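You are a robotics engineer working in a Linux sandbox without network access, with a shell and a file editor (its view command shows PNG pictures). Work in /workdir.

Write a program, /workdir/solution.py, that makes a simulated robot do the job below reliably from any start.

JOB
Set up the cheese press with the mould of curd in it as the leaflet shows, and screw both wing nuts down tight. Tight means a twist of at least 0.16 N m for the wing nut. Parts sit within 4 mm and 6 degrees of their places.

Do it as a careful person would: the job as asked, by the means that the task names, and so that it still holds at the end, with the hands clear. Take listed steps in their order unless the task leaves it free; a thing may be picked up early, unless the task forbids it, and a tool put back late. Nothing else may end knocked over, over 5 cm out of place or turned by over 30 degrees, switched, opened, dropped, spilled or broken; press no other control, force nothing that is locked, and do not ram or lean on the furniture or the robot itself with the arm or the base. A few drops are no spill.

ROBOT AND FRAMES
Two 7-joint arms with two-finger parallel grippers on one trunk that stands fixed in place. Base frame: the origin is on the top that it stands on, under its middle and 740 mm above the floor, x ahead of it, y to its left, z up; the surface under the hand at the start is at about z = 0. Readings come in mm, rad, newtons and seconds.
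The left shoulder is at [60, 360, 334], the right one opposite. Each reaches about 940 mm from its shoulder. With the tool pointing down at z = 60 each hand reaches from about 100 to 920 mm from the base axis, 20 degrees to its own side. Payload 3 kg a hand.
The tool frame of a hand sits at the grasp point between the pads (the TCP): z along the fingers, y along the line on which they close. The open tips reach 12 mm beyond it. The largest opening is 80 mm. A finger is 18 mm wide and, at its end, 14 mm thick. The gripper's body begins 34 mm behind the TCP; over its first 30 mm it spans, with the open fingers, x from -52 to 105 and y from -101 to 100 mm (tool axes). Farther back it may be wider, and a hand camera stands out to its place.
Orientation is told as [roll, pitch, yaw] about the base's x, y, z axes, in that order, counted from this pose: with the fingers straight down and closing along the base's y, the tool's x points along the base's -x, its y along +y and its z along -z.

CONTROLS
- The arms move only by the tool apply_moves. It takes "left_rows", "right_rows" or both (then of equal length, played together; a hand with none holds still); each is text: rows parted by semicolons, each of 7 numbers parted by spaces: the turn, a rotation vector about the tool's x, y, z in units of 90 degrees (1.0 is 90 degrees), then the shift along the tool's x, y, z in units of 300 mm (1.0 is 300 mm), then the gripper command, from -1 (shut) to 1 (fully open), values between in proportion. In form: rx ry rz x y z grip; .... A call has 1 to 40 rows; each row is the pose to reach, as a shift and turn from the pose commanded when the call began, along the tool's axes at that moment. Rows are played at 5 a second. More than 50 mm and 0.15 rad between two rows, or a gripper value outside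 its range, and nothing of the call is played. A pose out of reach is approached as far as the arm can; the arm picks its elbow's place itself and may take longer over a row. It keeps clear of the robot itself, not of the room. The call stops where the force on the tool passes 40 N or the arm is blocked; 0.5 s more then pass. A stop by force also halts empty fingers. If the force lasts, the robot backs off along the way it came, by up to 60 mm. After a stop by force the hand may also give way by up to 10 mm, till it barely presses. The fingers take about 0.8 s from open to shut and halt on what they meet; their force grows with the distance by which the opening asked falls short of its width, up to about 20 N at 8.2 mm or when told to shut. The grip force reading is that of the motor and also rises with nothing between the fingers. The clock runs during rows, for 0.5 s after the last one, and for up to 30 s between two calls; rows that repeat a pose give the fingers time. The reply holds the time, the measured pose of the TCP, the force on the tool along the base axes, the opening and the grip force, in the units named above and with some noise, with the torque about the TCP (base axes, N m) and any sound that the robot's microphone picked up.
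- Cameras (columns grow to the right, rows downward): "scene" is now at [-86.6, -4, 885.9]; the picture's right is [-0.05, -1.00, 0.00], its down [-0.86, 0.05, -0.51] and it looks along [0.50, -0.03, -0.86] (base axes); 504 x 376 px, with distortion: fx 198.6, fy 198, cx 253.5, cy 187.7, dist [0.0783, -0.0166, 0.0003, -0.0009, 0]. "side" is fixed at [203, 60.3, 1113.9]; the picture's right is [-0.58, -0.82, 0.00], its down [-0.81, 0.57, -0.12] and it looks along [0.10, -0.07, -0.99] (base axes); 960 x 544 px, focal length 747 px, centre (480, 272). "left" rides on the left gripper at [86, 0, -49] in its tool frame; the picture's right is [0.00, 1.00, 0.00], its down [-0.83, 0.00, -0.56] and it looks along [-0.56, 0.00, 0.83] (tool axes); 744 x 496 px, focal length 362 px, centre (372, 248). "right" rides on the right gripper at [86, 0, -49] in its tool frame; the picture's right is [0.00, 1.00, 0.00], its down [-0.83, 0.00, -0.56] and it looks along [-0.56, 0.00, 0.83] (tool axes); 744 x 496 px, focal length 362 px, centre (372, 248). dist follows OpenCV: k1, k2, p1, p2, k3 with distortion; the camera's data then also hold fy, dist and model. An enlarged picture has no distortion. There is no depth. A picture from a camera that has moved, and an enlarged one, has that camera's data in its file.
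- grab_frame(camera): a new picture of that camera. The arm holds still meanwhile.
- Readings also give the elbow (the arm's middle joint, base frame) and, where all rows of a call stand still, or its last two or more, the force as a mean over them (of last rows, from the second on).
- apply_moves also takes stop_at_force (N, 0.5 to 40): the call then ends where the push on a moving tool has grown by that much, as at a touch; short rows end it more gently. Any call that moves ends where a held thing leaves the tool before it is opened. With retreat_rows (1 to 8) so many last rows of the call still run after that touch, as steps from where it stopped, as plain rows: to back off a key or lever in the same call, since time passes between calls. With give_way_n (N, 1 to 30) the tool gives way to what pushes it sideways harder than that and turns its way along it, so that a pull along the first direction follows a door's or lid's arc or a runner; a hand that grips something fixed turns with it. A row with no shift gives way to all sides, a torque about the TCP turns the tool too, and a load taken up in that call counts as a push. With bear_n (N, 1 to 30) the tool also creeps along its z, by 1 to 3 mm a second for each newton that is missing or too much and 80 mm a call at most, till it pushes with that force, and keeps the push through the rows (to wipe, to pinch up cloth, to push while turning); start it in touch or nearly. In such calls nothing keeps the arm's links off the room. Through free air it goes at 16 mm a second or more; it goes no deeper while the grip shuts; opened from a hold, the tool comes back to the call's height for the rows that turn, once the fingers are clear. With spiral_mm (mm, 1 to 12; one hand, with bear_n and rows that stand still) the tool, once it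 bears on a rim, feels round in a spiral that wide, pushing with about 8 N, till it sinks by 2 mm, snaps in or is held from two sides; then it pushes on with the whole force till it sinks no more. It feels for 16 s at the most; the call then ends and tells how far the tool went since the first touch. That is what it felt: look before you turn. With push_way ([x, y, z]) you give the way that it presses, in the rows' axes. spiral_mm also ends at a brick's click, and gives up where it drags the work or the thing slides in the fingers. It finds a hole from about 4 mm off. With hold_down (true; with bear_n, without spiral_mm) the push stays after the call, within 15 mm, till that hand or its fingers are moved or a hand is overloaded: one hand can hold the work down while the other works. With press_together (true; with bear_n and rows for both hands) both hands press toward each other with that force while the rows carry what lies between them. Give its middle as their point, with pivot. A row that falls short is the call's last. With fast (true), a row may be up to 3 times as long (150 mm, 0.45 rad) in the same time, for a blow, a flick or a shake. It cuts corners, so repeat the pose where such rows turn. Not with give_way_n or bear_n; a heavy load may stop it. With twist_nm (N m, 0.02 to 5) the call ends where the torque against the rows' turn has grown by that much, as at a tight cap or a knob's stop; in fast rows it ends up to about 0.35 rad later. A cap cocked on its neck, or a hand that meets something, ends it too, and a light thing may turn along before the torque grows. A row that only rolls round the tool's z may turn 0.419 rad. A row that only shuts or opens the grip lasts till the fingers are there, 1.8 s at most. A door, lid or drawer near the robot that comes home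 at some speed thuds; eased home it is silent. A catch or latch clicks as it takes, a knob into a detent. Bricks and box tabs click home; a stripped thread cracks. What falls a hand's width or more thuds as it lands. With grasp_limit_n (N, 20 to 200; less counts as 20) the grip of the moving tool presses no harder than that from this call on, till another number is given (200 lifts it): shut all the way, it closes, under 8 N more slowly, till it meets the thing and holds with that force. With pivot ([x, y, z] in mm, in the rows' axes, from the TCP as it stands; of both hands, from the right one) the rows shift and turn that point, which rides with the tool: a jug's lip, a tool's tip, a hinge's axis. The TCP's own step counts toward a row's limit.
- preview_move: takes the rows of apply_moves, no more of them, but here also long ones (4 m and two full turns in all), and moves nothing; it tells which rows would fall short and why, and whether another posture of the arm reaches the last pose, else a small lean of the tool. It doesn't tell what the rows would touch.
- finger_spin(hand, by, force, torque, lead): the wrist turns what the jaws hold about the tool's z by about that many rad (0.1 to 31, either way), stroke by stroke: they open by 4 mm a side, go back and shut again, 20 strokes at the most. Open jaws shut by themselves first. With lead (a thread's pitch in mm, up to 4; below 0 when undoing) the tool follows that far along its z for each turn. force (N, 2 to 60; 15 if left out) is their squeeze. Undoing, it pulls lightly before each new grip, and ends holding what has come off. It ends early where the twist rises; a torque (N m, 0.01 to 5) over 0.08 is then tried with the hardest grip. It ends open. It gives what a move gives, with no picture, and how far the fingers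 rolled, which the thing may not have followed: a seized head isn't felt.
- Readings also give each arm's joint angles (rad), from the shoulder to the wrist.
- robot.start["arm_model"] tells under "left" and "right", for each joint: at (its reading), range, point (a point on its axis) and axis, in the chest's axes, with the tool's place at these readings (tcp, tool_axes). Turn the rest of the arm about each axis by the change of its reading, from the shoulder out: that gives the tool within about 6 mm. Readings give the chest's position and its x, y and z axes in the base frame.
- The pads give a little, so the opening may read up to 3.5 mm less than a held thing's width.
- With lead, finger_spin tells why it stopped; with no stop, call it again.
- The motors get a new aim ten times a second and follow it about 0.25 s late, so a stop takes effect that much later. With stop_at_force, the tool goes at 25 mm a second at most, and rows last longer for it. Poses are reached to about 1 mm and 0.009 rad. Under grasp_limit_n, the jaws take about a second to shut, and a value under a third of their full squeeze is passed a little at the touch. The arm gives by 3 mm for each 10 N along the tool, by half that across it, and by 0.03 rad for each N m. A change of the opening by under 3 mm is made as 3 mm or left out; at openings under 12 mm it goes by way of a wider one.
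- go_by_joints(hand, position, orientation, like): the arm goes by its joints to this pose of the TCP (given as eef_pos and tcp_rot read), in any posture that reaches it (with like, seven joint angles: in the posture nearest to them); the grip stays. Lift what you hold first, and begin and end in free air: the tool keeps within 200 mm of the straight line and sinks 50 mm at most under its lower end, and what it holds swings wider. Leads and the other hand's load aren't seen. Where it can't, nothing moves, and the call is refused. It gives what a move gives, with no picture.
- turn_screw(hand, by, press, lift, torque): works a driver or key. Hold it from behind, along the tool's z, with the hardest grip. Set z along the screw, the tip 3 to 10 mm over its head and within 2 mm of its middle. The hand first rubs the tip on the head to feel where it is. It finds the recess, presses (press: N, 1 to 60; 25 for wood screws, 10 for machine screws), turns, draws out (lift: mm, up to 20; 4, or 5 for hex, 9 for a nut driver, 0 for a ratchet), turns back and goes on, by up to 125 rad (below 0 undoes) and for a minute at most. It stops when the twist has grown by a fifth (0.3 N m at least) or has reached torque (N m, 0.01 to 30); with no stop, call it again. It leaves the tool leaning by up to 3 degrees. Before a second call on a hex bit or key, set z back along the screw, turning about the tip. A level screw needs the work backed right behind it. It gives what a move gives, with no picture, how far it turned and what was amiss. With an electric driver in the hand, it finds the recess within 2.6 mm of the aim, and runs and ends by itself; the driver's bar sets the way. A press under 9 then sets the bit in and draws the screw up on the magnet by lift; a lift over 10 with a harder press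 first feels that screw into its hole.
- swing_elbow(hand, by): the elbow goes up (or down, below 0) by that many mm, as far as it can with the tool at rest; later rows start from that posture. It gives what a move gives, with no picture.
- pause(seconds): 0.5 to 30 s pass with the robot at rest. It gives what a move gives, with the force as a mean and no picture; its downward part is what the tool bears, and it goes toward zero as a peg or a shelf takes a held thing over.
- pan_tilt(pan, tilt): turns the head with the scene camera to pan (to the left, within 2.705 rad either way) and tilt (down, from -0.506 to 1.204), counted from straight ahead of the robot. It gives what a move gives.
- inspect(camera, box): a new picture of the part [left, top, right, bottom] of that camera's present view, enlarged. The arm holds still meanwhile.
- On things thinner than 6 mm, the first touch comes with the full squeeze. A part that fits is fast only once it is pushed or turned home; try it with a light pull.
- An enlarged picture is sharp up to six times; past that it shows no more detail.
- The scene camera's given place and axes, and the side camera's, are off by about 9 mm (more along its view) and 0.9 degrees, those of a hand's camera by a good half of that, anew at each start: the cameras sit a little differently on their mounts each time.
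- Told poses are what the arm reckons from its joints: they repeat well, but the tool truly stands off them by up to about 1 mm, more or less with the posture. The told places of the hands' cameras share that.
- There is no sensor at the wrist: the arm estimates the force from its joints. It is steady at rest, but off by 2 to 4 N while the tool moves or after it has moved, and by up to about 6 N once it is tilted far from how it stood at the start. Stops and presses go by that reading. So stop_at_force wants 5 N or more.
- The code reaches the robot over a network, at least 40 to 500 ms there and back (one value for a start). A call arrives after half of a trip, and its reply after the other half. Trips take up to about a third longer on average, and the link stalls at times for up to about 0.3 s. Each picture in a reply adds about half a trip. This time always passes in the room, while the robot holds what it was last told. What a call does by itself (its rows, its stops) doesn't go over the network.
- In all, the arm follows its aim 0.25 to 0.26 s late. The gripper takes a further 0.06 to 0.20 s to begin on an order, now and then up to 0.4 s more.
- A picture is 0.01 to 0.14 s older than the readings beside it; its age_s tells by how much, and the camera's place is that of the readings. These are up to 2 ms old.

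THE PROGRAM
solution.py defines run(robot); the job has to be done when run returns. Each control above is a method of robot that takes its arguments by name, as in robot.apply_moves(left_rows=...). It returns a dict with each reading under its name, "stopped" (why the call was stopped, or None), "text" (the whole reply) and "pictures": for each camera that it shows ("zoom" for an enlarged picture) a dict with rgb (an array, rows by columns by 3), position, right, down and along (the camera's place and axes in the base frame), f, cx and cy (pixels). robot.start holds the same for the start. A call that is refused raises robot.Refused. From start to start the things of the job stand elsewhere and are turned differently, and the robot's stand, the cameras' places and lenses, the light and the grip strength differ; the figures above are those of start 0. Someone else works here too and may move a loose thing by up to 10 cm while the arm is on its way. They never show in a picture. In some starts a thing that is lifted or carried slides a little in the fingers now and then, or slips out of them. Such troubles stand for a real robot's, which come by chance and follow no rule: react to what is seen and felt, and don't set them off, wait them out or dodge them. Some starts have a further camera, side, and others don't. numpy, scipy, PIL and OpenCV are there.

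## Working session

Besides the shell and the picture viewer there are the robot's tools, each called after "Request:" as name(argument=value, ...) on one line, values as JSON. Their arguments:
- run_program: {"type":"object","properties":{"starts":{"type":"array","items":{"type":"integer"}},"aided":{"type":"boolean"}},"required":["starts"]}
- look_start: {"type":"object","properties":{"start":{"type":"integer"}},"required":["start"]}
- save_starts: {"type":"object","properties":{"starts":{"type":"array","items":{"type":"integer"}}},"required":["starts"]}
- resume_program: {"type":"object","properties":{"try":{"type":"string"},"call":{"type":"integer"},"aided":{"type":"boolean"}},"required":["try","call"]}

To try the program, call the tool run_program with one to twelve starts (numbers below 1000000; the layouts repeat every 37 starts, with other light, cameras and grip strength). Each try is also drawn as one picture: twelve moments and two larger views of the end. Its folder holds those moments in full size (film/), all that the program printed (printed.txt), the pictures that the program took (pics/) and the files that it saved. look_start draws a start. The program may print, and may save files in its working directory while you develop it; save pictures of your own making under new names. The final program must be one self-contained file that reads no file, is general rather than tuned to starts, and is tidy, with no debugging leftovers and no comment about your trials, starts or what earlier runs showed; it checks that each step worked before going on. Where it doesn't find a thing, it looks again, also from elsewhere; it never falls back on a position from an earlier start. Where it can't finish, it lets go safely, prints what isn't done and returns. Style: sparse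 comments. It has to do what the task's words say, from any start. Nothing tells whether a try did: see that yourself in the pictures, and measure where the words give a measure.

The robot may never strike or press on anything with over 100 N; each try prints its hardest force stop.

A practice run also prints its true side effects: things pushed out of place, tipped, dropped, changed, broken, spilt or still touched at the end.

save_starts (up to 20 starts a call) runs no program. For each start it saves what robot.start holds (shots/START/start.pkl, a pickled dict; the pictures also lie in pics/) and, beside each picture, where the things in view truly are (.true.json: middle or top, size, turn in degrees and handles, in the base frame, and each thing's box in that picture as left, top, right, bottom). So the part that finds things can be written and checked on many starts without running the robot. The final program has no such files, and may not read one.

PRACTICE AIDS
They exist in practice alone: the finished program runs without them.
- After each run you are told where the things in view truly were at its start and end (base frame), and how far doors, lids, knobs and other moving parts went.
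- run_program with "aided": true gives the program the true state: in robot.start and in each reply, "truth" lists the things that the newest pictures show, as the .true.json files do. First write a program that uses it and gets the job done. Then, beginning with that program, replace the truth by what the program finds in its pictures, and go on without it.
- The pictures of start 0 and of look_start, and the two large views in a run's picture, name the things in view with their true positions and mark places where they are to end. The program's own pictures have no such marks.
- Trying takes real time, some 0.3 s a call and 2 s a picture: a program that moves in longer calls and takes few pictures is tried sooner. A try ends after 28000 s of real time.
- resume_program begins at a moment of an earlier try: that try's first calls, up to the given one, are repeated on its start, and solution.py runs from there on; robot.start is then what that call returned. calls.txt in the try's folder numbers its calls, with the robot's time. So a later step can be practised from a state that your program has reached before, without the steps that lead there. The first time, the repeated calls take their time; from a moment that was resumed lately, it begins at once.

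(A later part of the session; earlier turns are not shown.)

```bash
cd /workdir && cat src/d_vision.py
```

```text
# ---------------------------------------------------------------- pictures

# Hue (degrees), saturation and lightness beside the mat's, then the spread across the hue, along it and in lightness.
COLOURS = {"mat": (162, 0.13, 0, 0.035, 0.05, 0.3), "table": (-51, 0.5, 0.2, 0.035, 0.11, 0.4),
           "red wood": (-41, 0.53, 0.1, 0.04, 0.13, 0.35), "pale wood": (-57, 0.33, 0.5, 0.03, 0.06, 0.35),
           "brass": (-73, 0.68, -0.15, 0.09, 0.25, 0.55), "curd": (-80, 0.27, 0.5, 0.035, 0.06, 0.3),
           "blue": (143, 0.44, 0, 0.05, 0.14, 0.4), "green": (-144, 0.5, 0.1, 0.06, 0.13, 0.4),
           "red": (-6, 1.15, -0.8, 0.17, 0.4, 0.7), "white": (0, 0, 0.8, 0.035, 0.035, 0.3),
           "steel": (100, 0.02, 0.35, 0.035, 0.035, 0.3), "black": (120, 0.03, -0.65, 0.04, 0.04, 0.3)}
GREY = np.array([0.12, -0.04, 0])
TONE_LOW, TONE_STEP, TONE_BINS = np.array([-0.9, -1.6, -2.2]), np.array([0.02, 0.02, 0.15]), (140, 115, 25)


def tones(rgb):
    red, green, blue = np.moveaxis(np.log(rgb + np.float32(4)), -1, 0)
    return np.stack([red - green, blue - green, green], -1)


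def colour_tables():
    """For each colour, the chance that a pixel of a given tone shows it."""
    tone = np.indices(TONE_BINS).reshape(3, -1).T * TONE_STEP + TONE_LOW - GREY
    density = {}
    for name, (hue, saturation, lightness, across, along, light) in COLOURS.items():
        miss = (tone @ turn(EZ * np.radians(hue)) - (saturation, 0, lightness)) / (along, across, light)
        density[name] = (1 + (miss ** 2).sum(1) / 8) ** -5.5 / (along * across * light)
    total = sum(density.values()) + 1
    return {name: (value / total).astype(np.float32) for name, value in density.items()}


COLOUR_TABLES = colour_tables()


class Camera:
    """Where a camera sits on its hand, and in what tone it shows the mat."""

    def __init__(self, mount):
        self.told = self.mount = mount
        self.tint = np.array([-0.13, 0.06, 4.37])

    def balance(self, views, mat):
        points, seen = apply(mat.T, np.mgrid[-140:141:10, -400:401:10, MAT_TOP:MAT_TOP + 1].reshape(3, -1).T), []
        for view in views:
            uv = view.project(points)[0]
            if view.camera is self:
                seen += list(tones(sample(view.smooth(0.7), uv[None])[0, view.shows(uv)]))
        for tolerance in (0.15, 0.08, 0.05):
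            alike = [tone for tone in seen if norm((tone - self.tint) * (1, 1, 0.15)) < tolerance]
            self.tint = np.median(alike + [self.tint], 0)


class View:
    """A picture from a hand's camera, and whatever of the hand was in its way."""

    def __init__(self, picture, tool, camera, blockers=()):
        self.picture, self.tool, self.camera, self.blockers = picture, tool, camera, list(blockers)
        self.rgb, self.f = picture["rgb"], picture["f"]
        self.centre = np.array([picture["cx"], picture["cy"]]) - 0.5
        self.size = np.array(self.rgb.shape[1::-1])
        self.cache = {}

    @property
    def T(self):
        return self.tool @ self.camera.mount

    @property
    def eye(self):
        return self.T[:3, 3]

    def project(self, points):
        P = (points - self.eye) @ self.T[:3, :3]
        depth = np.maximum(P[..., 2], 1e-3)
        return P[..., :2] * self.f / depth[..., None] + self.centre, depth

    def shows(self, uv, border=2):
        return ((uv >= border) & (uv <= self.size - 1 - border)).all(-1)

    def rays(self, uv):
        uv = (np.asarray(uv, float) - self.centre) / self.f
        return unit(np.concatenate([uv, np.ones_like(uv[..., :1])], -1)) @ self.T[:3, :3].T

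    def at_height(self, uv, z):
        d = self.rays(uv)
        return self.eye + d * ((z - self.eye[2]) / np.minimum(d[..., 2], -1e-3))[..., None]

    def hidden(self, points, others=()):
        out = np.zeros(len(points), bool)
        for thing in [*self.blockers, *others] if len(points) else []:
            out |= thing.hides(points, self.eye)
        return out

    def smooth(self, blur):
        level = int(max(round(2 * np.log2(blur / 0.7)), 0))
        if level not in self.cache:
            self.cache[level] = cv2.GaussianBlur(self.rgb.astype(np.float32), (0, 0), 0.7 * 2 ** (level / 2))
        return self.cache[level]

    def from_hand(self):
        """The same picture in the axes of the tool, for a look at what it holds."""
        return View(self.picture, np.eye(4), self.camera, [Thing(self.blockers[0].model)])

    def likeness(self, colour):
        """Two layers: how well each pixel matches the colour, and whether it counts."""
        key = (colour, *self.camera.tint)
        if key not in self.cache:
            bins = np.rint((tones(self.smooth(0.7)) - self.camera.tint - TONE_LOW) / TONE_STEP).astype(int)
            table = sum(COLOUR_TABLES[name] for name in colour.split(" or "))
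            match = table[np.ravel_multi_index(np.moveaxis(bins, -1, 0), TONE_BINS, "clip")]
            clear = np.full(match.shape, 255, np.uint8)
            for thing in self.blockers:
                for solid in thing.model.solids:
                    uv = np.clip(self.project(apply(thing.T, solid.corners()))[0], -2e4, 2e4)
                    cv2.fillConvexPoly(clear, cv2.convexHull(uv.astype(np.int32)), 0)
            self.cache[key] = np.dstack([(match * clear).astype(np.uint8), clear])
        return self.cache[key]


def sample(image, uv, border=cv2.BORDER_REPLICATE):
    flat = np.clip(uv.reshape(len(uv), -1, 2), -1e4, 1e4).astype(np.float32)
    return cv2.remap(image, flat, None, cv2.INTER_LINEAR, borderMode=border).reshape(uv.shape[:-1] + image.shape[2:])


def share(colour, points, views):
    """How far the pictures agree that each point has the colour."""
    total = sum(sample(view.likeness(colour), view.project(points)[0], cv2.BORDER_CONSTANT) / np.float32(255)
                for view in views)
    return total[..., 0] / np.maximum(total[..., 1], 0.5)


# ------------------------------------------------------------ edge fitting

TAPS = 14


def edge_peaks(view, uv, normal, step):
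    """For each tap along each normal: the place (in taps) and weight of the nearest edge."""
    taps = np.arange(-TAPS - 2, TAPS + 3)
    tangent = normal[:, ::-1] * (1, -1)
    side = np.array([-1.5, 0, 1.5])[:, None, None] * tangent[:, None, None]
    grid = uv[:, None, None] + step * (side + taps[:, None] * normal[:, None, None])
    strip = sample(view.smooth(0.8 * step), grid)
    across = norm((strip[:, :, 2:] - strip[:, :, :-2]).mean(1))
    along = norm(strip[:, 2] - strip[:, 0])[:, 2:-2] * 2 / 3
    a, b, c = across[:, :-2], across[:, 1:-1], across[:, 2:]
    faint = 0.06 * (strip[:, 1, 2:-2].mean(-1) + 16)
    weight = (b * b / (b * b + 2 * along ** 2 + 1e-9)) ** 2 * b * b / (b * b + faint ** 2)
    peak = (b > a) & (b >= c) & (weight > 0.12)
    place = taps[2:-2] + 0.5 * (c - a) / np.maximum(2 * b - a - c, 1e-9)
    index = np.arange(2 * TAPS + 1)
    before = np.maximum.accumulate(np.where(peak, index, -99), 1)
    after = np.minimum.accumulate(np.where(peak, index, 199)[:, ::-1], 1)[:, ::-1]
    nearest = np.clip(np.where(index - before <= after - index, before, after), 0, 2 * TAPS)
    return (np.take_along_axis(np.where(peak, place, 99), nearest, 1),
            np.take_along_axis(weight * peak, nearest, 1))


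def edge_points(model, T, view, others, spacing):
    """Visible edge points: pixels, normals, and how they move with a shift and turn of the part."""
    P, D = model.edges(apply(inv(T), view.eye), spacing)
    P, D = apply(T, P), D @ T[:3, :3].T
    uv, depth = view.project(P)
    keep = view.shows(uv, 4) & (depth > 20) & (norm(np.cross(D, unit(P - view.eye))) > 0.2)
    keep[keep] = ~view.hidden(P[keep], others)
    P, D, uv, depth = P[keep], D[keep], uv[keep], depth[keep]
    tangent = unit(view.project(P + 0.05 * D)[0] - uv)
    normal = tangent[:, ::-1] * (1, -1)
    slope = np.column_stack([normal * view.f, -((uv - view.centre) * normal).sum(1)]) / depth[:, None]
    slope = slope @ view.T[:3, :3].T
    return uv, normal, np.hstack([slope, np.cross(P - apply(T, model.middle), slope)])


class Fit(Thing):
    """A thing as found: the share of its edges that the pictures show, and how firmly they fix its pose."""

    def __init__(self, model, T, support=0.0, count=0, firmness=np.zeros((6, 6))):
        super().__init__(model, T)
        self.support, self.count, self.firmness = support, count, firmness


def nudge(model, T, delta):
    middle, R = apply(T, model.middle), turn(delta[3:])
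    return pose(middle + delta[:3] - R @ middle, R) @ T


def fit(model, guess, views, shift, tilt, others=(), finest=0.15, starts=24, points=1.0, about=UPRIGHT):
    """Moves a model from its guessed pose until its edges lie on those in the pictures.

    shift (mm) and tilt (rad) tell how far off the guess may be, per axis or for all three;
    the tilt counts about the given axes.
    """
    sigma = np.concatenate([np.broadcast_to(shift, 3), np.broadcast_to(tilt, 3)]).astype(float)
    basis = block_diag(UPRIGHT, about)
    lever = np.repeat([1, 0.7 * model.reach], 3)
    spacing = (0.35 * model.reach ** 0.62 + 0.3) / points
    rng = np.random.default_rng(1)
    T, scope, last = guess, (sigma * lever).max(), False
    for _ in range(8):
        rows = []
        for view in views:
            uv, normal, J = edge_points(model, T, view, others, spacing)
            if len(uv) >= 8:
                scale = np.median(norm(J[:, :3]))
                step = max(max(scope * 2.4 / TAPS, finest) * scale, 0.7)
                rows.append((J @ basis * sigma / step, *edge_peaks(view, uv, normal, step),
                             np.full(len(uv), step / scale)))
        if not rows:
            return Fit(model, T)
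        J, place, weight, grain = (np.concatenate(a) for a in zip(*rows))
        done = offset(model, guess, T) @ basis / sigma
        x = rng.normal(size=(1 if last else starts, 6)) * np.minimum(scope / (sigma * lever), 1) * 0.8
        x[0] = 0
        trust = min(40 * len(rows) / len(J), 1)
        line = np.arange(len(J))
        for width in (1.6, 1.2, 1, 1) if last else (4, 3, 2.2, 1.6, 1.2, 1, 1):
            d = x @ J.T
            tap = np.clip(np.rint(d).astype(int) + TAPS, 0, 2 * TAPS)
            miss = place[line, tap] - d
            hit = weight[line, tap] * np.exp(-0.5 * (miss / width) ** 2)
            H = (J.T * (hit * trust)[:, None]) @ J + np.eye(6)
            x = x + np.linalg.solve(H, ((hit * trust * miss) @ J - x - done)[..., None])[..., 0]
        best = np.argmax(hit.sum(1) * trust - 0.25 * ((x + done) ** 2).sum(1))
        T = nudge(model, T, basis @ (x[best] * sigma))
        if last:
            break
        last = scope * 2.4 / TAPS <= grain.min() * 1.01 and grain.min() <= max(finest, 0.7 / scale) * 1.01
        scope = max(scope * 0.3, 0.01)
    return Fit(model, T, hit[best].mean(), len(J), (H[best] - np.eye(6)) / np.outer(sigma, sigma))


def offset(model, T, new):
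    return np.concatenate([apply(new, model.middle) - apply(T, model.middle), rotvec(new[:3, :3] @ T[:3, :3].T)])


def calibrate(cameras, views, things, doubt):
    """Corrects the cameras' mounts so that all pictures agree on the things, and tells where those then are.

    The first thing lies flat on the table.
    """
    size = 6 * (len(cameras) + len(things))
    seen = []
    for view, (k, thing) in itertools.product(views, enumerate(things)):
        found = fit(thing.model, thing.T, [view], doubt, doubt / 400, things[:k] + things[k + 1:], finest=0.4)
        if found.support > 0.35 and found.count > 30:
            R, A, m = view.T[:3, :3], np.zeros((6, size)), 6 * cameras.index(view.camera)
            A[:3, m:m + 3] = A[3:, m + 3:m + 6] = -R
            A[:3, m + 3:m + 6] = np.cross(thing.middle - view.eye, R, axis=0)
            A[:, 6 * (len(cameras) + k):][:, :6] = np.eye(6)
            slack = np.diag([0.4] * 3 + [0.002] * 3) ** 2
            firmness = np.linalg.solve(np.eye(6) + found.firmness @ slack, found.firmness)
            seen.append((A, firmness, offset(thing.model, thing.T, found.T)))
    prior = np.array([6, 6, 6, 0.015, 0.015, 0.015] * len(cameras)
                     + [30, 30, 0.1, 1e-4, 1e-4, 0.1] + [30, 30, 30, 0.2, 0.2, 0.2] * (len(things) - 1)) ** -2.0
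    x = np.zeros(size)
    for tolerance in (1e4, 300, 30, 8, 8, 8):
        H, g = np.diag(prior), np.zeros(size)
        for A, firmness, d in seen:
            weight = 1 / (1 + (d - A @ x) @ firmness @ (d - A @ x) / tolerance)
            H, g = H + weight * A.T @ firmness @ A, g + weight * A.T @ firmness @ d
        x = np.linalg.solve(H, g)
    x = x.reshape(-1, 6)
    for camera, d in zip(cameras, x):
        camera.mount = camera.mount @ pose(d[:3], turn(d[3:]))
    return [Thing(thing.model, nudge(thing.model, thing.T, d)) for thing, d in zip(things, x[len(cameras):])]


# ----------------------------------------------------------------- finding

def table_top(mat):
    """The corners of the stretch of table that is searched."""
    if mat is None:
        return np.array([[70, -680], [720, 680]])
    return np.array([[50, mat.middle[1] - 600], mat.middle[:2] + (350, 600)])


def ground(mat, points):
    """The height of the table or the mat under some points."""
    if mat is None:
        return np.zeros(points.shape[:-1])
    return MAT_TOP * (abs(apply(mat.back, points)[..., :2]) < MAT.high[:2]).all(-1)


def set_down(part, R, places, mat):
    """Poses at which the part, turned by R, rests with its middle over the places."""
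    T = np.tile(np.eye(4), (len(places), 1, 1))
    T[:, :3, :3] = R
    T[:, :2, 3] = places[:, :2] - (T[:, :3, :3] @ part.middle)[:, :2]
    corners = spread(T, part.corners)
    T[:, 2, 3] = (ground(mat, corners) - corners[..., 2]).max(1) + part.low[2] * abs(T[:, 2, 2])
    return T


def attitudes(part):
    """The ways in which a part may lie, close enough together to search by."""
    count = int(2 * PI * part.reach / (3 + part.reach / 30)) // 2 * 2
    found = []
    for rest in part.rests:
        upright = rest[2, 2] > 0.99
        steps = 1 if upright and part.round else count // 2 if upright or part.round else count
        found += [turn(EZ * 2 * PI * k / count) @ rest for k in range(steps)]
    return np.array(found)


def likely_places(part, views, mat, bounds, obstacles, count):
    """Where the colours, seen from above, best match the part's footprint: pairs of place and attitude."""
    cell = np.clip(part.reach / 14, 2, 8)
    border = part.reach + 2 * cell
    grid = np.stack(np.meshgrid(*[np.arange(a - border, b + border, cell) for a, b in bounds.T], [0],
                                indexing="ij"), -1)[:, :, 0]
    grid[..., 2] = ground(mat, grid) + part.level
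    match = share(part.colour, grid, views).astype(np.float32)
    half, turned = int(border / cell), attitudes(part)
    score, best = np.zeros(match.shape), np.zeros(match.shape, int)
    for k, R in enumerate(turned):
        inside = np.zeros((2 * half + 1,) * 2, np.uint8)
        for solid in part.solids:
            outline = ((solid.corners() - part.middle) @ R.T)[:, 1::-1] / cell + half
            cv2.fillConvexPoly(inside, cv2.convexHull(np.rint(outline * 16).astype(np.int32)), 1, shift=4)
        around = cv2.dilate(inside, np.ones((7, 7), np.uint8)) - cv2.dilate(inside, np.ones((3, 3), np.uint8))
        new = cv2.filter2D(match, -1, inside / inside.sum() - 0.8 * around / around.sum())
        best[new > score] = k
        score = np.maximum(score, new)
    found = []
    score[((grid[..., :2] < bounds[0]) | (grid[..., :2] > bounds[1])).any(-1)] = 0
    while len(found) < count and score.max() > max([0.04] + [0.3 * f[0] for f in found]):
        peak = np.unravel_index(np.argmax(score), score.shape)
        if clearance(obstacles, grid[peak][None], 0) > 4:
            found.append((score[peak], grid[peak], turned[best[peak]]))
        score[norm(grid[..., :2] - grid[peak][:2]) < min(part.reach, 60)] = 0
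    return [f[1:] for f in found]


def resting_poses(part, R, place, mat):
    """The level pose at a place and, over the mat's edge, the lowest leaning one."""
    level = set_down(part, R, place[None], mat)[0]
    if part.tilt < 0.1:
        return [moved(level, EZ * height) for height in {0, part.raised}]
    leans = [mat.T[:3, axis] * angle for axis in (0, 1) for angle in np.linspace(-0.3, 0.3, 21)]
    leaning = set_down(part, turn(leans) @ R, np.tile(place, (len(leans), 1)), mat)
    lowest = leaning[np.argmin(spread(leaning, part.middle[None])[:, 0, 2] - 12 * norm(np.array(leans)))]
    return [level, lowest] if lowest[2, 2] < 0.999 else [level]


def likely_poses(part, place, views, mat):
    """Poses near a place at which the part's body falls on its colour in all pictures."""
    rng, turned = np.random.default_rng(2), attitudes(part)
    T = set_down(part, turned, np.tile(place, (len(turned), 1)), mat)
    for scatter, keep in ((4, 24), (3, 16), (2, 12), (1.2, 12), (0.7, 12)):
        step = rng.normal(size=(len(T), 60, 6)) * scatter * np.repeat([1, 0.8 / part.reach], 3)
        step[:, 0] = 0
        R = turn(step[..., 3:].reshape(-1, 3)) @ np.repeat(T[:, :3, :3], 60, 0)
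        places = spread(T, part.middle[None]) + step[..., :3]
        tried = set_down(part, R, places.reshape(-1, 3), mat).reshape(len(T), 60, 4, 4)
        score = np.array([share(part.colour, spread(some, part.body), views).mean(-1) for some in tried])
        order = np.argsort(-score.max(1))[:keep]
        T = tried[order, score.argmax(1)[order]]
    found = []
    for candidate in T:
        if all(part.apart(candidate, other) > 6 for other in found):
            found.append(candidate)
    return found[:3]


def trust(thing, views, least=0.15):
    """How well a fit's edges and colour agree with the pictures. In shadow the colour tells little."""
    colour = share(thing.model.colour, apply(thing.T, thing.model.body)[None], views).mean()
    return thing.support * np.sqrt(max(colour, least))


def levelled(part, T, mat, eye):
    """The pose at which a part stands or lies level; on the ground if that is known, along the line of sight."""
    z = T[:3, 2]
    T = nudge(part, T, np.r_[0, 0, 0, rotvec(swing(z, unit(z * (EZ if abs(z[2]) > 0.7 else EX + EY))))])
    if mat is None or part.raised:
        return T
    sight = apply(T, part.middle) - eye
    drop = (set_down(part, T[:3, :3], (eye + sight)[None], mat)[0] - T)[2, 3]
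    return moved(T, sight * drop / min(sight[2], -30))


def refit(thing, views, others, shift=2.5, tilt=0.06, mat=None, finest=0.15):
    """Fits a part afresh, as standing or lying level where the pictures allow that."""
    part = thing.model
    spins, roll = (4, 0.3) if part is SPRING else (1, tilt)

    def best_fit(guesses, shift, tilts):
        fits = [fit(part, T, views, shift, (*tilts, roll), others, finest, about=level_axes(T)) for T in guesses]
        return max(fits, key=lambda option: trust(option, views))

    guesses = [thing.T @ spin(EZ, k * PI / 2) for k in range(spins)]
    free = best_fit(guesses, shift, (tilt, tilt))
    pairs = [(T, levelled(part, T, mat, views[-1].eye)) for T in guesses + [free.T]]
    guesses = [level for T, level in pairs if gap(T, level)[1] < (0.45 if mat else 0.015 + 0.8 / part.reach)]
    if not guesses:
        return free
    yaw, rise = tilt if abs(guesses[0][2, 2]) < 0.7 else 1e-4, shift if mat is None or part.raised else 0.3
    level = best_fit(guesses, (shift, shift, rise), (yaw, 1e-4))
    return level if trust(level, views) > 0.9 * trust(free, views) else free


def find(part, views, mat, count=1, near=None, others=(), avoid=(), doubt=0):
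    """Up to so many parts of a kind that lie loose on the table, or near a place on it; the surest first."""
    found, bounds = [], table_top(mat)
    if near is not None:
        bounds = np.clip(near[:2] + [[-150], [150]], *bounds)
    for place, R in likely_places(part, views, mat, bounds, [*others, *avoid], count + 3):
        if len(part.rests) > 1:
            guesses = likely_poses(part, place, views, mat)
        else:
            guesses = resting_poses(part, R, place, mat)
        shift = 2 + part.reach / 25 + doubt
        tilt = np.minimum((0.1, 0.1, 0.1), (part.tilt, part.tilt, shift / part.reach))
        fits = [fit(part, T, views, shift, tilt, others, finest=0.3 + doubt / 4) for T in guesses]
        best = max(fits, key=lambda thing: trust(thing, views, 0))
        if len(part.rests) > 1:
            found.append(refit(best, views, others, shift / 2, 0.08, mat, 0.3))
        else:
            found.append(fit(part, best.T, views, shift / 2, tilt / 2, others, finest=0.3 + doubt / 4))
    kept = []
    for thing in sorted(found, key=lambda thing: -trust(thing, views, 0)):
        if trust(thing, views, 0) > 0.15 and all(norm(thing.middle - k.middle) > 15 for k in kept):
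            kept.append(thing)
    return kept[:count]
```

```bash
cd /workdir && cat src/e_arm.py
```

```text
# ---------------------------------------------------------- the robot's body

# Spheres (x, y, z, radius) that cover each link of the right arm, in its own frame. The left arm is its mirror image.
LINK_BALLS = [np.array(balls, float) for balls in (
    [(0, 0, -170, 62), (0, 0, -110, 62), (0, -30, -50, 66), (0, -70, 0, 62), (0, 0, 0, 62)],
    [(0, 0, 70, 62), (0, -50, 35, 66), (0, -110, 0, 66), (0, -170, 0, 64)],
    [(0, 0, -100, 62), (20, 10, -55, 64), (82, 55, 0, 58), (50, 35, -25, 64), (82, 10, 0, 58)],
    [(0, 0, 55, 58), (-40, 35, 30, 64), (-82, 75, 0, 64), (-82, 115, 0, 62)],
    [(0, 0, -225, 62), (0, 30, -185, 58), (0, 65, -135, 42), (0, 85, -90, 38), (0, 92, -45, 42),
     (0, 80, 0, 52), (0, 35, 0, 52)],
    [(0, 0, 10, 52), (45, 10, 5, 52), (88, 35, 0, 50), (88, -15, 0, 50)])]
LINK_RADII = np.concatenate(LINK_BALLS)[:, 3]
SHOULDER_BALLS = len(LINK_BALLS[0]) + len(LINK_BALLS[1])
FOREARM_BALLS = len(LINK_BALLS[4]) + len(LINK_BALLS[5])

HAND_BALLS = np.array(
    [(0, y, -54, 21) for y in np.linspace(-82, 82, 13)]
    + [(0, y, -80, 25) for y in np.linspace(-78, 78, 7)]
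    + [(x, y, z, 8) for x in (-44, -32) for y in (-7, 7) for z in (-44, -55, -66)]
    + [(90, 0, -56, 20), (72, 0, -68, 10), (58, 0, -74, 10), (44, 0, -80, 10), (30, 0, -85, 10)]
    + [(0, 0, -95, 36), (0, 0, -127, 52), (0, 0, -160, 52)]
    + [(x, y, -120, 22) for x in (-13, 13) for y in (-70, -48, 48, 70)], float)
TIP_POINTS = np.array([p for p in itertools.product(
    np.linspace(-9, 9, 5), np.linspace(0, 14, 4), np.linspace(-6, 12, 5))
    if abs(p[0]) == 9 or p[1] in (0, 14) or p[2] == 12])
FINGER_BALLS = np.array([(0, 12, -13, 9), (0, 16, -22, 10), (0, 17, -32, 10)], float)
HAND_MARGIN, TIP_MARGIN, LINK_MARGIN, ARM_MARGIN, TRAVEL_MARGIN = 2, 1.2, 10, 18, 22
FELL_SHORT = "it fell short"
HOME = np.array([0, -0.3, 0, -2.2, 0, 2.0, 0])
PARKED = np.array([0, -0.6, 0, -1.3, 0, 1.0, 0])
JOINT_WEIGHTS = np.array([1.2, 1.2, 0.8, 1, 0.5, 0.5, 0.3])


def hand_balls(opening, fine=True):
    tip = np.column_stack([TIP_POINTS, np.full(len(TIP_POINTS), TIP_MARGIN)]) if fine else [(0, 7, 3, 15)]
    finger = np.vstack([tip, FINGER_BALLS]) + (0, opening / 2, 0, 0)
    return np.vstack([HAND_BALLS + (0, 0, 0, HAND_MARGIN), finger, finger * (1, -1, 1, 1)])


def hand_clearance(obstacles, poses, opening):
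    balls = hand_balls(opening)
    return clearance(obstacles, spread(poses, balls[:, :3]), balls[:, 3], 8)


def fingers(opening):
    h = opening / 2
    outlines = [[(h - 0.5, -8), (h + 16, -8), (h + 15, 13), (h - 0.5, 13)],
                [(h + 1, -6), (h + 8, -45), (h + 32, -45), (h + 28, -20), (h + 16, -6)]]
    sideways = pose(R=np.column_stack([EY, EZ, EX]))
    return Model([Prism(outline, -10, 10, frame=spin(EZ, angle) @ sideways)
                  for outline in outlines for angle in (0, PI)])


def camera_pose(picture):
    R = np.column_stack([picture["right"], picture["down"], picture["along"]])
    return pose(picture["position"], Rotation.from_matrix(R).as_matrix())


class Setback(Exception):
    """A step went wrong in a way that another attempt may mend."""


class Refusal(Setback):
    """The robot has turned a call down."""


class Stuck(Setback):
    """A hand can't go back the way it came."""


def joint_distance(a, b):
    return norm((a - b) * JOINT_WEIGHTS)


class Route:
    """Postures between which an arm can go straight by its joints, from where it is to a goal."""

    def __init__(self, arm, goal, obstacles, barred):
        self.arm, self.obstacles, self.barred, self.riders = arm, obstacles, barred, arm.riders()
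        self.ends = np.array([arm.q, goal])
        chain, lifted = arm.chain, [self.ends]
        tools = chain.tool(self.ends)
        self.ups = tools[:, 2, :3] if arm.held and arm.held.model.stays_level else None
        for _ in range(8):
            tools[:, 2, 3] += 25
            lifted.append(np.clip(chain.follow(lifted[-1], tools)[0], chain.low + 0.1, chain.high - 0.1))
        lifted, gaps = np.array(lifted), self.gaps(np.vstack(lifted)).reshape(-1, 2)
        usable = np.minimum.accumulate(gaps) >= np.minimum(gaps[0], 2)
        self.anchors, self.anchor_gaps, self.widening = lifted[usable], gaps[usable], 40
        self.trees = [[list(lifted[:k + 1, end]) for k in np.flatnonzero(usable[:, end])] for end in (0, 1)]

    def gaps(self, q):
        room = self.arm.clearance(q, self.obstacles, self.riders)
        if self.ups is not None:
            room[(self.arm.chain.tool(q)[:, 2, :3] @ self.ups.T).max(1) < np.cos(0.4)] = -np.inf
        for barred in self.barred:
            room[joint_distance(q, barred) < min(0.4, 0.7 * joint_distance(self.ends, barred).min())] = -np.inf
        return room

    def reach(self, a, b):
        """The share of a straight way that is free. The margin may be short only near the ends and over them."""
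        q = np.linspace(a, b, int(joint_distance(a, b) / 0.03) + 2)[1:]
        needed = self.anchor_gaps - 2 + self.widening * joint_distance(q[:, None], self.anchors)
        return np.logical_and.accumulate(self.gaps(q) >= np.minimum(needed.min(1), TRAVEL_MARGIN)).mean()

    def grow(self, tree, target):
        """Extends the nearest of a tree's paths toward a posture, and tells whether it got there."""
        path = tree[np.argmin(joint_distance(np.array([path[-1] for path in tree]), target))]
        share = self.reach(path[-1], target)
        if share > 0:
            tree.append(path + [path[-1] + (target - path[-1]) * (1 if share == 1 else 0.7 * share)])
        return share == 1

    def sample(self, tree, scatter):
        chain, rng = self.arm.chain, self.arm.rng
        q = tree[rng.integers(len(tree))][-1] + rng.normal(size=(12, 7)) * scatter
        for _ in range(0 if self.ups is None else 3):
            T = chain.tool(q)
            T[:, :3, :3] = turn(np.cross(T[:, :3, :3] @ self.ups[0], EZ)) @ T[:, :3, :3]
            q = chain.follow(q, T, (1, 1))[0]
        q = np.clip(q, chain.low + 0.1, chain.high - 0.1)
        return q[np.argmax(self.gaps(q))]

    def shortened(self, path):
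        for _ in range(4):
            path, kept = hops(path, 2) + path[-1:], [0]
            while kept[-1] < len(path) - 1:
                k = kept[-1]
                kept.append(next(j for j in range(len(path) - 1, k, -1) if j == k + 1 or self.reach(path[k], path[j]) == 1))
            path = [path[k] for k in kept[::-1]]
        return path

    def search(self):
        if self.reach(*self.ends) == 1:
            return list(self.ends)
        for count in range(500):
            own, other = self.trees[count % 2], self.trees[1 - count % 2]
            self.widening = 40 if count < 150 else 15
            if count > 1:
                self.grow(own, self.sample(own, min(0.2 + count / 300, 0.6)))
            if self.grow(other, own[-1][-1]):
                return self.shortened(self.trees[0][-1] + self.trees[1][-1][-2::-1])
        raise Setback(f"no free way for the {self.arm.side} arm")


class Arm:
    """One arm with its gripper and camera."""

    def __init__(self, room, side):
        self.room, self.side, self.robot = room, side, room.robot
        self.chain = Chain(side, self.robot.start)
        self.aim, self.jaws, self.held, self.grasp = self.T, 80.0, None, None
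        self.camera = Camera(inv(self.T) @ camera_pose(self.robot.start["pictures"][side]))
        self.rng, self.way_out = np.random.default_rng(0), []
        mirror = 1 if side == "right" else -1
        self.links = [balls[:, :3] * ((1, 1, mirror) if k % 2 else (1, mirror, 1)) for k, balls in enumerate(LINK_BALLS)]

    def reading(self, name):
        return np.array(self.room.readings[f"{self.side}_{name}"])

    @property
    def T(self):
        return pose(self.reading("eef_pos"), Rotation.from_euler("xyz", self.reading("tcp_rot")).as_matrix() @ DOWN)

    @property
    def q(self):
        return self.chain.from_reading(self.reading("joint angles"))

    @property
    def opening(self):
        return float(self.reading("opening"))

    @property
    def other(self):
        return next(arm for arm in self.room.arms if arm is not self)

    def present_grasp(self):
        part, grasp = self.held.model, self.grasp
        T = part.nearest_alike(self.held.T, inv(grasp.T), part is NUT)
        return Grasp(inv(T), grasp.width, grasp.ajar, grasp.cost, grasp.final)

    # Checks

    def link_centres(self, frames):
        return np.concatenate([spread(T, centres) for T, centres in zip(frames, self.links)], -2)

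    def body(self, q=None):
        frames, hand = self.chain.frames(self.q if q is None else q), hand_balls(80, False)
        return Balls(np.vstack([self.link_centres(frames), apply(frames[7], hand[:, :3])]),
                     np.concatenate([LINK_RADII, hand[:, 3]]) + ARM_MARGIN)

    def clearance(self, q, obstacles, riders=None):
        """The gap that the links, and any spheres that ride on the tool, keep at each posture."""
        frames = self.chain.frames(q)
        centres, radii = self.link_centres(frames), LINK_RADII + LINK_MARGIN
        hand = HAND_BALLS[::2] if riders is None else riders
        outer = np.concatenate([centres[..., -FOREARM_BALLS:, :], spread(frames[7], hand[:, :3])], -2)
        sizes = np.concatenate([radii[-FOREARM_BALLS:], hand[:, 3] + 6])
        own = (norm(outer[..., None, :] - centres[..., None, :SHOULDER_BALLS, :])
               - sizes[:, None] - LINK_RADII[:SHOULDER_BALLS]).min((-1, -2))
        if riders is not None:
            centres = np.concatenate([centres, outer[..., FOREARM_BALLS:, :]], -2)
            radii = np.concatenate([radii, hand[:, 3]])
        return np.minimum(own, clearance(obstacles, centres[..., SHOULDER_BALLS:, :], radii[SHOULDER_BALLS:]))

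    def riders(self):
        balls = hand_balls(self.opening, False)
        if self.held is None:
            return balls
        cover = self.held.model.cover
        return np.vstack([balls, np.column_stack([apply(self.held.T, cover[:, :3]), cover[:, 3]])])

    def trace(self, q, poses, obstacles, least=0):
        """Follows tool poses (..., steps, 4, 4) from postures q: the end postures and the room to spare.

        Nearness to a joint's limit and brisk joint motion count as want of room.
        """
        room = np.full(len(q), np.inf)
        q = q.copy()
        for k in range(poses.shape[-3]):
            live = np.flatnonzero(room > least)
            if len(live):
                step = poses[k] if poses.ndim == 3 else poses[live, k]
                new, miss = self.chain.follow(q[live], step)
                spare = np.min([self.clearance(new, obstacles), (self.chain.slack(new) - 0.1) * 150,
                                (0.36 - abs(new - q[live])[:, :6].max(1)) * 150, (1 - miss) * 100], 0)
                room[live], q[live] = np.minimum(room[live], spare), new
        return q, room

    def can_follow(self, poses, obstacles, room=-4):
        return self.trace(self.q[None], np.array(in_steps(self.aim, poses, 25, 0.15)), obstacles, room)[1][0] > room

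    def best_leg(self, legs, costs, obstacles):
        """The cheapest of some straight approaches that the arm can follow: cost, index, first posture."""
        best = (np.inf, None, None)
        order = np.argsort(costs)
        for batch in (order[k:k + 16] for k in range(0, len(order), 16)):
            if costs[batch[0]] > best[0] - 0.6:
                break
            ends, index = self.chain.postures(legs[batch, -1], 0.09, 0.11)
            if not len(ends):
                continue
            index, room = batch[index], np.minimum(self.clearance(ends, obstacles), (self.chain.slack(ends) - 0.1) * 150)
            ranked = np.argsort(costs[index] + self.strain(ends, room))
            ranked = ranked[room[ranked] > 0]
            for few in (ranked[k:k + size] for k, size in ((0, 40), (40, 160), (200, 600))):
                if not len(few) or best[0] < np.inf and few[0] != ranked[0]:
                    break
                q, spare = self.trace(ends[few], legs[index[few], ::-1], obstacles)
                kept = [k for k in np.argsort(costs[index[few]] + self.strain(q, spare)) if spare[k] > 0][:20]
                if kept:
                    q, chosen = q[kept], index[few][kept]
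                    swung = np.vstack([q + way * 0.08 * self.chain.self_motion(q) for way in (-1, 1)])
                    forward = self.trace(swung, legs[np.tile(chosen, 2)], obstacles)[1].reshape(2, -1).min(0)
                    cost = np.where(forward > 0, costs[chosen] + self.strain(q, np.minimum(spare[kept], forward)), np.inf)
                    if cost.min() < best[0]:
                        best = (cost.min(), chosen[cost.argmin()], q[cost.argmin()])
        return best

    def strain(self, q, room):
        """The cost of postures that are odd, far off, near the shoulder's singularity or short of room."""
        return (0.25 * joint_distance(q, HOME) + 0.1 * joint_distance(q, self.q)
                + 3 * np.maximum(0.15 - abs(q[:, 1]), 0) + np.clip(1 - room / 25, 0, 2))

    # Motions

    def call(self, control, **arguments):
        try:
            reply = getattr(self.robot, control)(**arguments)
        except self.robot.Refused as refusal:
            raise Refusal(f"{control} was refused: {refusal}")
        self.room.readings = {**self.room.readings, **reply}
        stop = reply.get("stopped")
        dev_call(self, control, arguments, reply)  #dev
        if stop:
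            self.aim = self.T
            if "left the tool" in stop and self.held:
                self.held = None
                raise Setback("the part slipped out of the fingers")
        return stop

    def play(self, steps, jaws=None, **options):
        """Plays tool poses as rows and tells why they were stopped, if they were."""
        jaws = [self.jaws] * len(steps) if jaws is None else jaws
        for k in range(0, len(steps), 40):
            rows = []
            for T, opening in zip(steps[k:k + 40], jaws[k:k + 40]):
                D = inv(self.aim) @ T
                row = [*rotvec(D[:3, :3]) / (PI / 2), *D[:3, 3] / 300, np.clip(opening / 40 - 1, -1, 1)]
                rows.append(" ".join(f"{value:.6f}" for value in row))
            dev_predict(self, steps[k:k + 40])  #dev
            before = self.aim
            stop = self.call("apply_moves", **{f"{self.side}_rows": ";".join(rows)}, **options)
            self.jaws = opening
            if stop and "on the row's line" in stop:
                self.aim = nearest_on([before, *steps[k:k + 40]], self.T)
            if stop:
                return stop
            self.aim = T
            if "bear_n" in options:
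                self.aim = T @ pose(EZ * (inv(T) @ self.T)[2, 3])
            elif gap(self.T, T)[0] > 6 or "out of reach" in self.room.readings["text"]:
                self.aim = self.T
                return FELL_SHORT
        return None

    def feel(self, *poses, speed=25, force=7):
        """Moves until the tool touches something, and tells whether it did."""
        stop = self.play(in_steps(self.aim, poses, speed / 5, 0.05), stop_at_force=force)
        if stop and "force" not in stop:
            raise Setback(f"the {self.side} arm stopped: {stop}")
        return stop is not None

    def move(self, *poses, speed=70):
        stop = self.play(in_steps(self.aim, poses, speed / 5, 0.1))
        if stop:
            raise Setback(f"the {self.side} arm stopped: {stop}")

    def grip(self, opening):
        if abs(opening - self.jaws) > 0.5 or self.held is None and abs(opening - self.opening) > 3:
            self.play([self.aim], [opening])

    def back_out(self):
        """Leaves tight quarters the way the hand came in."""
        way, self.way_out = self.way_out, []
        for T in way:
            if T[2, 3] > self.aim[2, 3] - 3 and self.feel(T, force=14):
                self.way_out = way
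                raise Stuck(f"the {self.side} hand is caught")

    def go_straight(self, q, obstacles):
        """Goes to a posture by the joints or, where the robot refuses that, by rows. Tells whether it got there."""
        T = self.chain.tool(q)
        angles = Rotation.from_matrix(T[:3, :3] @ DOWN).as_euler("xyz")
        try:
            stop = self.call("go_by_joints", hand=self.side, position=T[:3, 3].tolist(),
                             orientation=angles.tolist(), like=self.chain.to_reading(q).tolist())
            self.aim = self.T if stop else T
        except Refusal:
            log("  refused", self.side, self.q, q, self.other.q)  #dev
            poses = self.chain.tool(np.linspace(self.q, q, 12)[1:])
            if not self.can_follow(poses, obstacles):
                return False
            stop = self.play(in_steps(self.aim, poses, 20, 0.1))
        if stop and stop != FELL_SHORT:
            raise Setback(f"the {self.side} arm stopped: {stop}")
        return not stop and norm(self.body().centres - self.body(q).centres).max() < 50

    def travel(self, goal, obstacles):
        barred = []
        for _ in range(4):
            path = Route(self, goal, obstacles, barred).search()
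            steps = [q for a, b in zip(path, path[1:]) for q in np.linspace(a, b, int(joint_distance(a, b)) + 2)[1:]]
            log("  route", self.side, len(steps), round(sum(joint_distance(a, b) for a, b in zip(path, path[1:])), 1), "direct", round(joint_distance(path[0], goal), 1)) if len(path) > 2 else 0  #dev
            missed = next((q for q in steps if not self.go_straight(q, obstacles)), None)
            if missed is None:
                return
            barred.append(missed)
        raise Setback(f"the {self.side} arm doesn't get to where it should")

    def look(self, around=None, margin=8):
        """A picture from the hand's camera, enlarged to take in the given points."""
        whole = View(self.robot.start["pictures"][self.side], self.T, self.camera)
        share = 1
        if around is not None:
            around = np.vstack([around + margin * way for way in np.vstack([np.eye(3), -np.eye(3)])])
            uv = np.clip(whole.project(around)[0], 0, whole.size)
            share = max((np.ptp(uv, axis=0) / whole.size).max(), 1 / 5)
        if share > 0.8:
            picture = self.robot.grab_frame(camera=self.side)["pictures"][self.side]
        else:
            size = whole.size * share
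            corner = np.clip((uv.min(0) + uv.max(0) - size) / 2, 0, whole.size - size)
            frame = np.rint([*corner, *corner + size]).astype(int).tolist()
            picture = self.robot.inspect(camera=self.side, box=frame)["pictures"]["zoom"]
        tool = pose(self.T[:3, 3], (camera_pose(picture) @ inv(self.camera.told))[:3, :3])
        held = [self.held.carried(tool)] if self.held else []
        return View(picture, tool, self.camera, [Thing(fingers(self.opening), tool)] + held)


def nearest_on(poses, T):
    """The pose on a path that is nearest to a given one."""
    options = []
    for A, B in zip(poses, poses[1:]):
        way = (B - A)[:3, 3]
        options.append(between(A, B, np.clip((T - A)[:3, 3] @ way / (way @ way + 1e-9), 0, 1)))
    return min(options, key=lambda option: gap(option, T) @ np.array([1, 50]))


def in_steps(start, poses, shift, angle):
    steps = []
    for end in poses:
        far, wide = gap(start, end)
        count = int(max(far / shift, wide / angle)) + 1
        steps += [between(start, end, k / count) for k in range(1, count + 1)]
        start = end
    return steps
```

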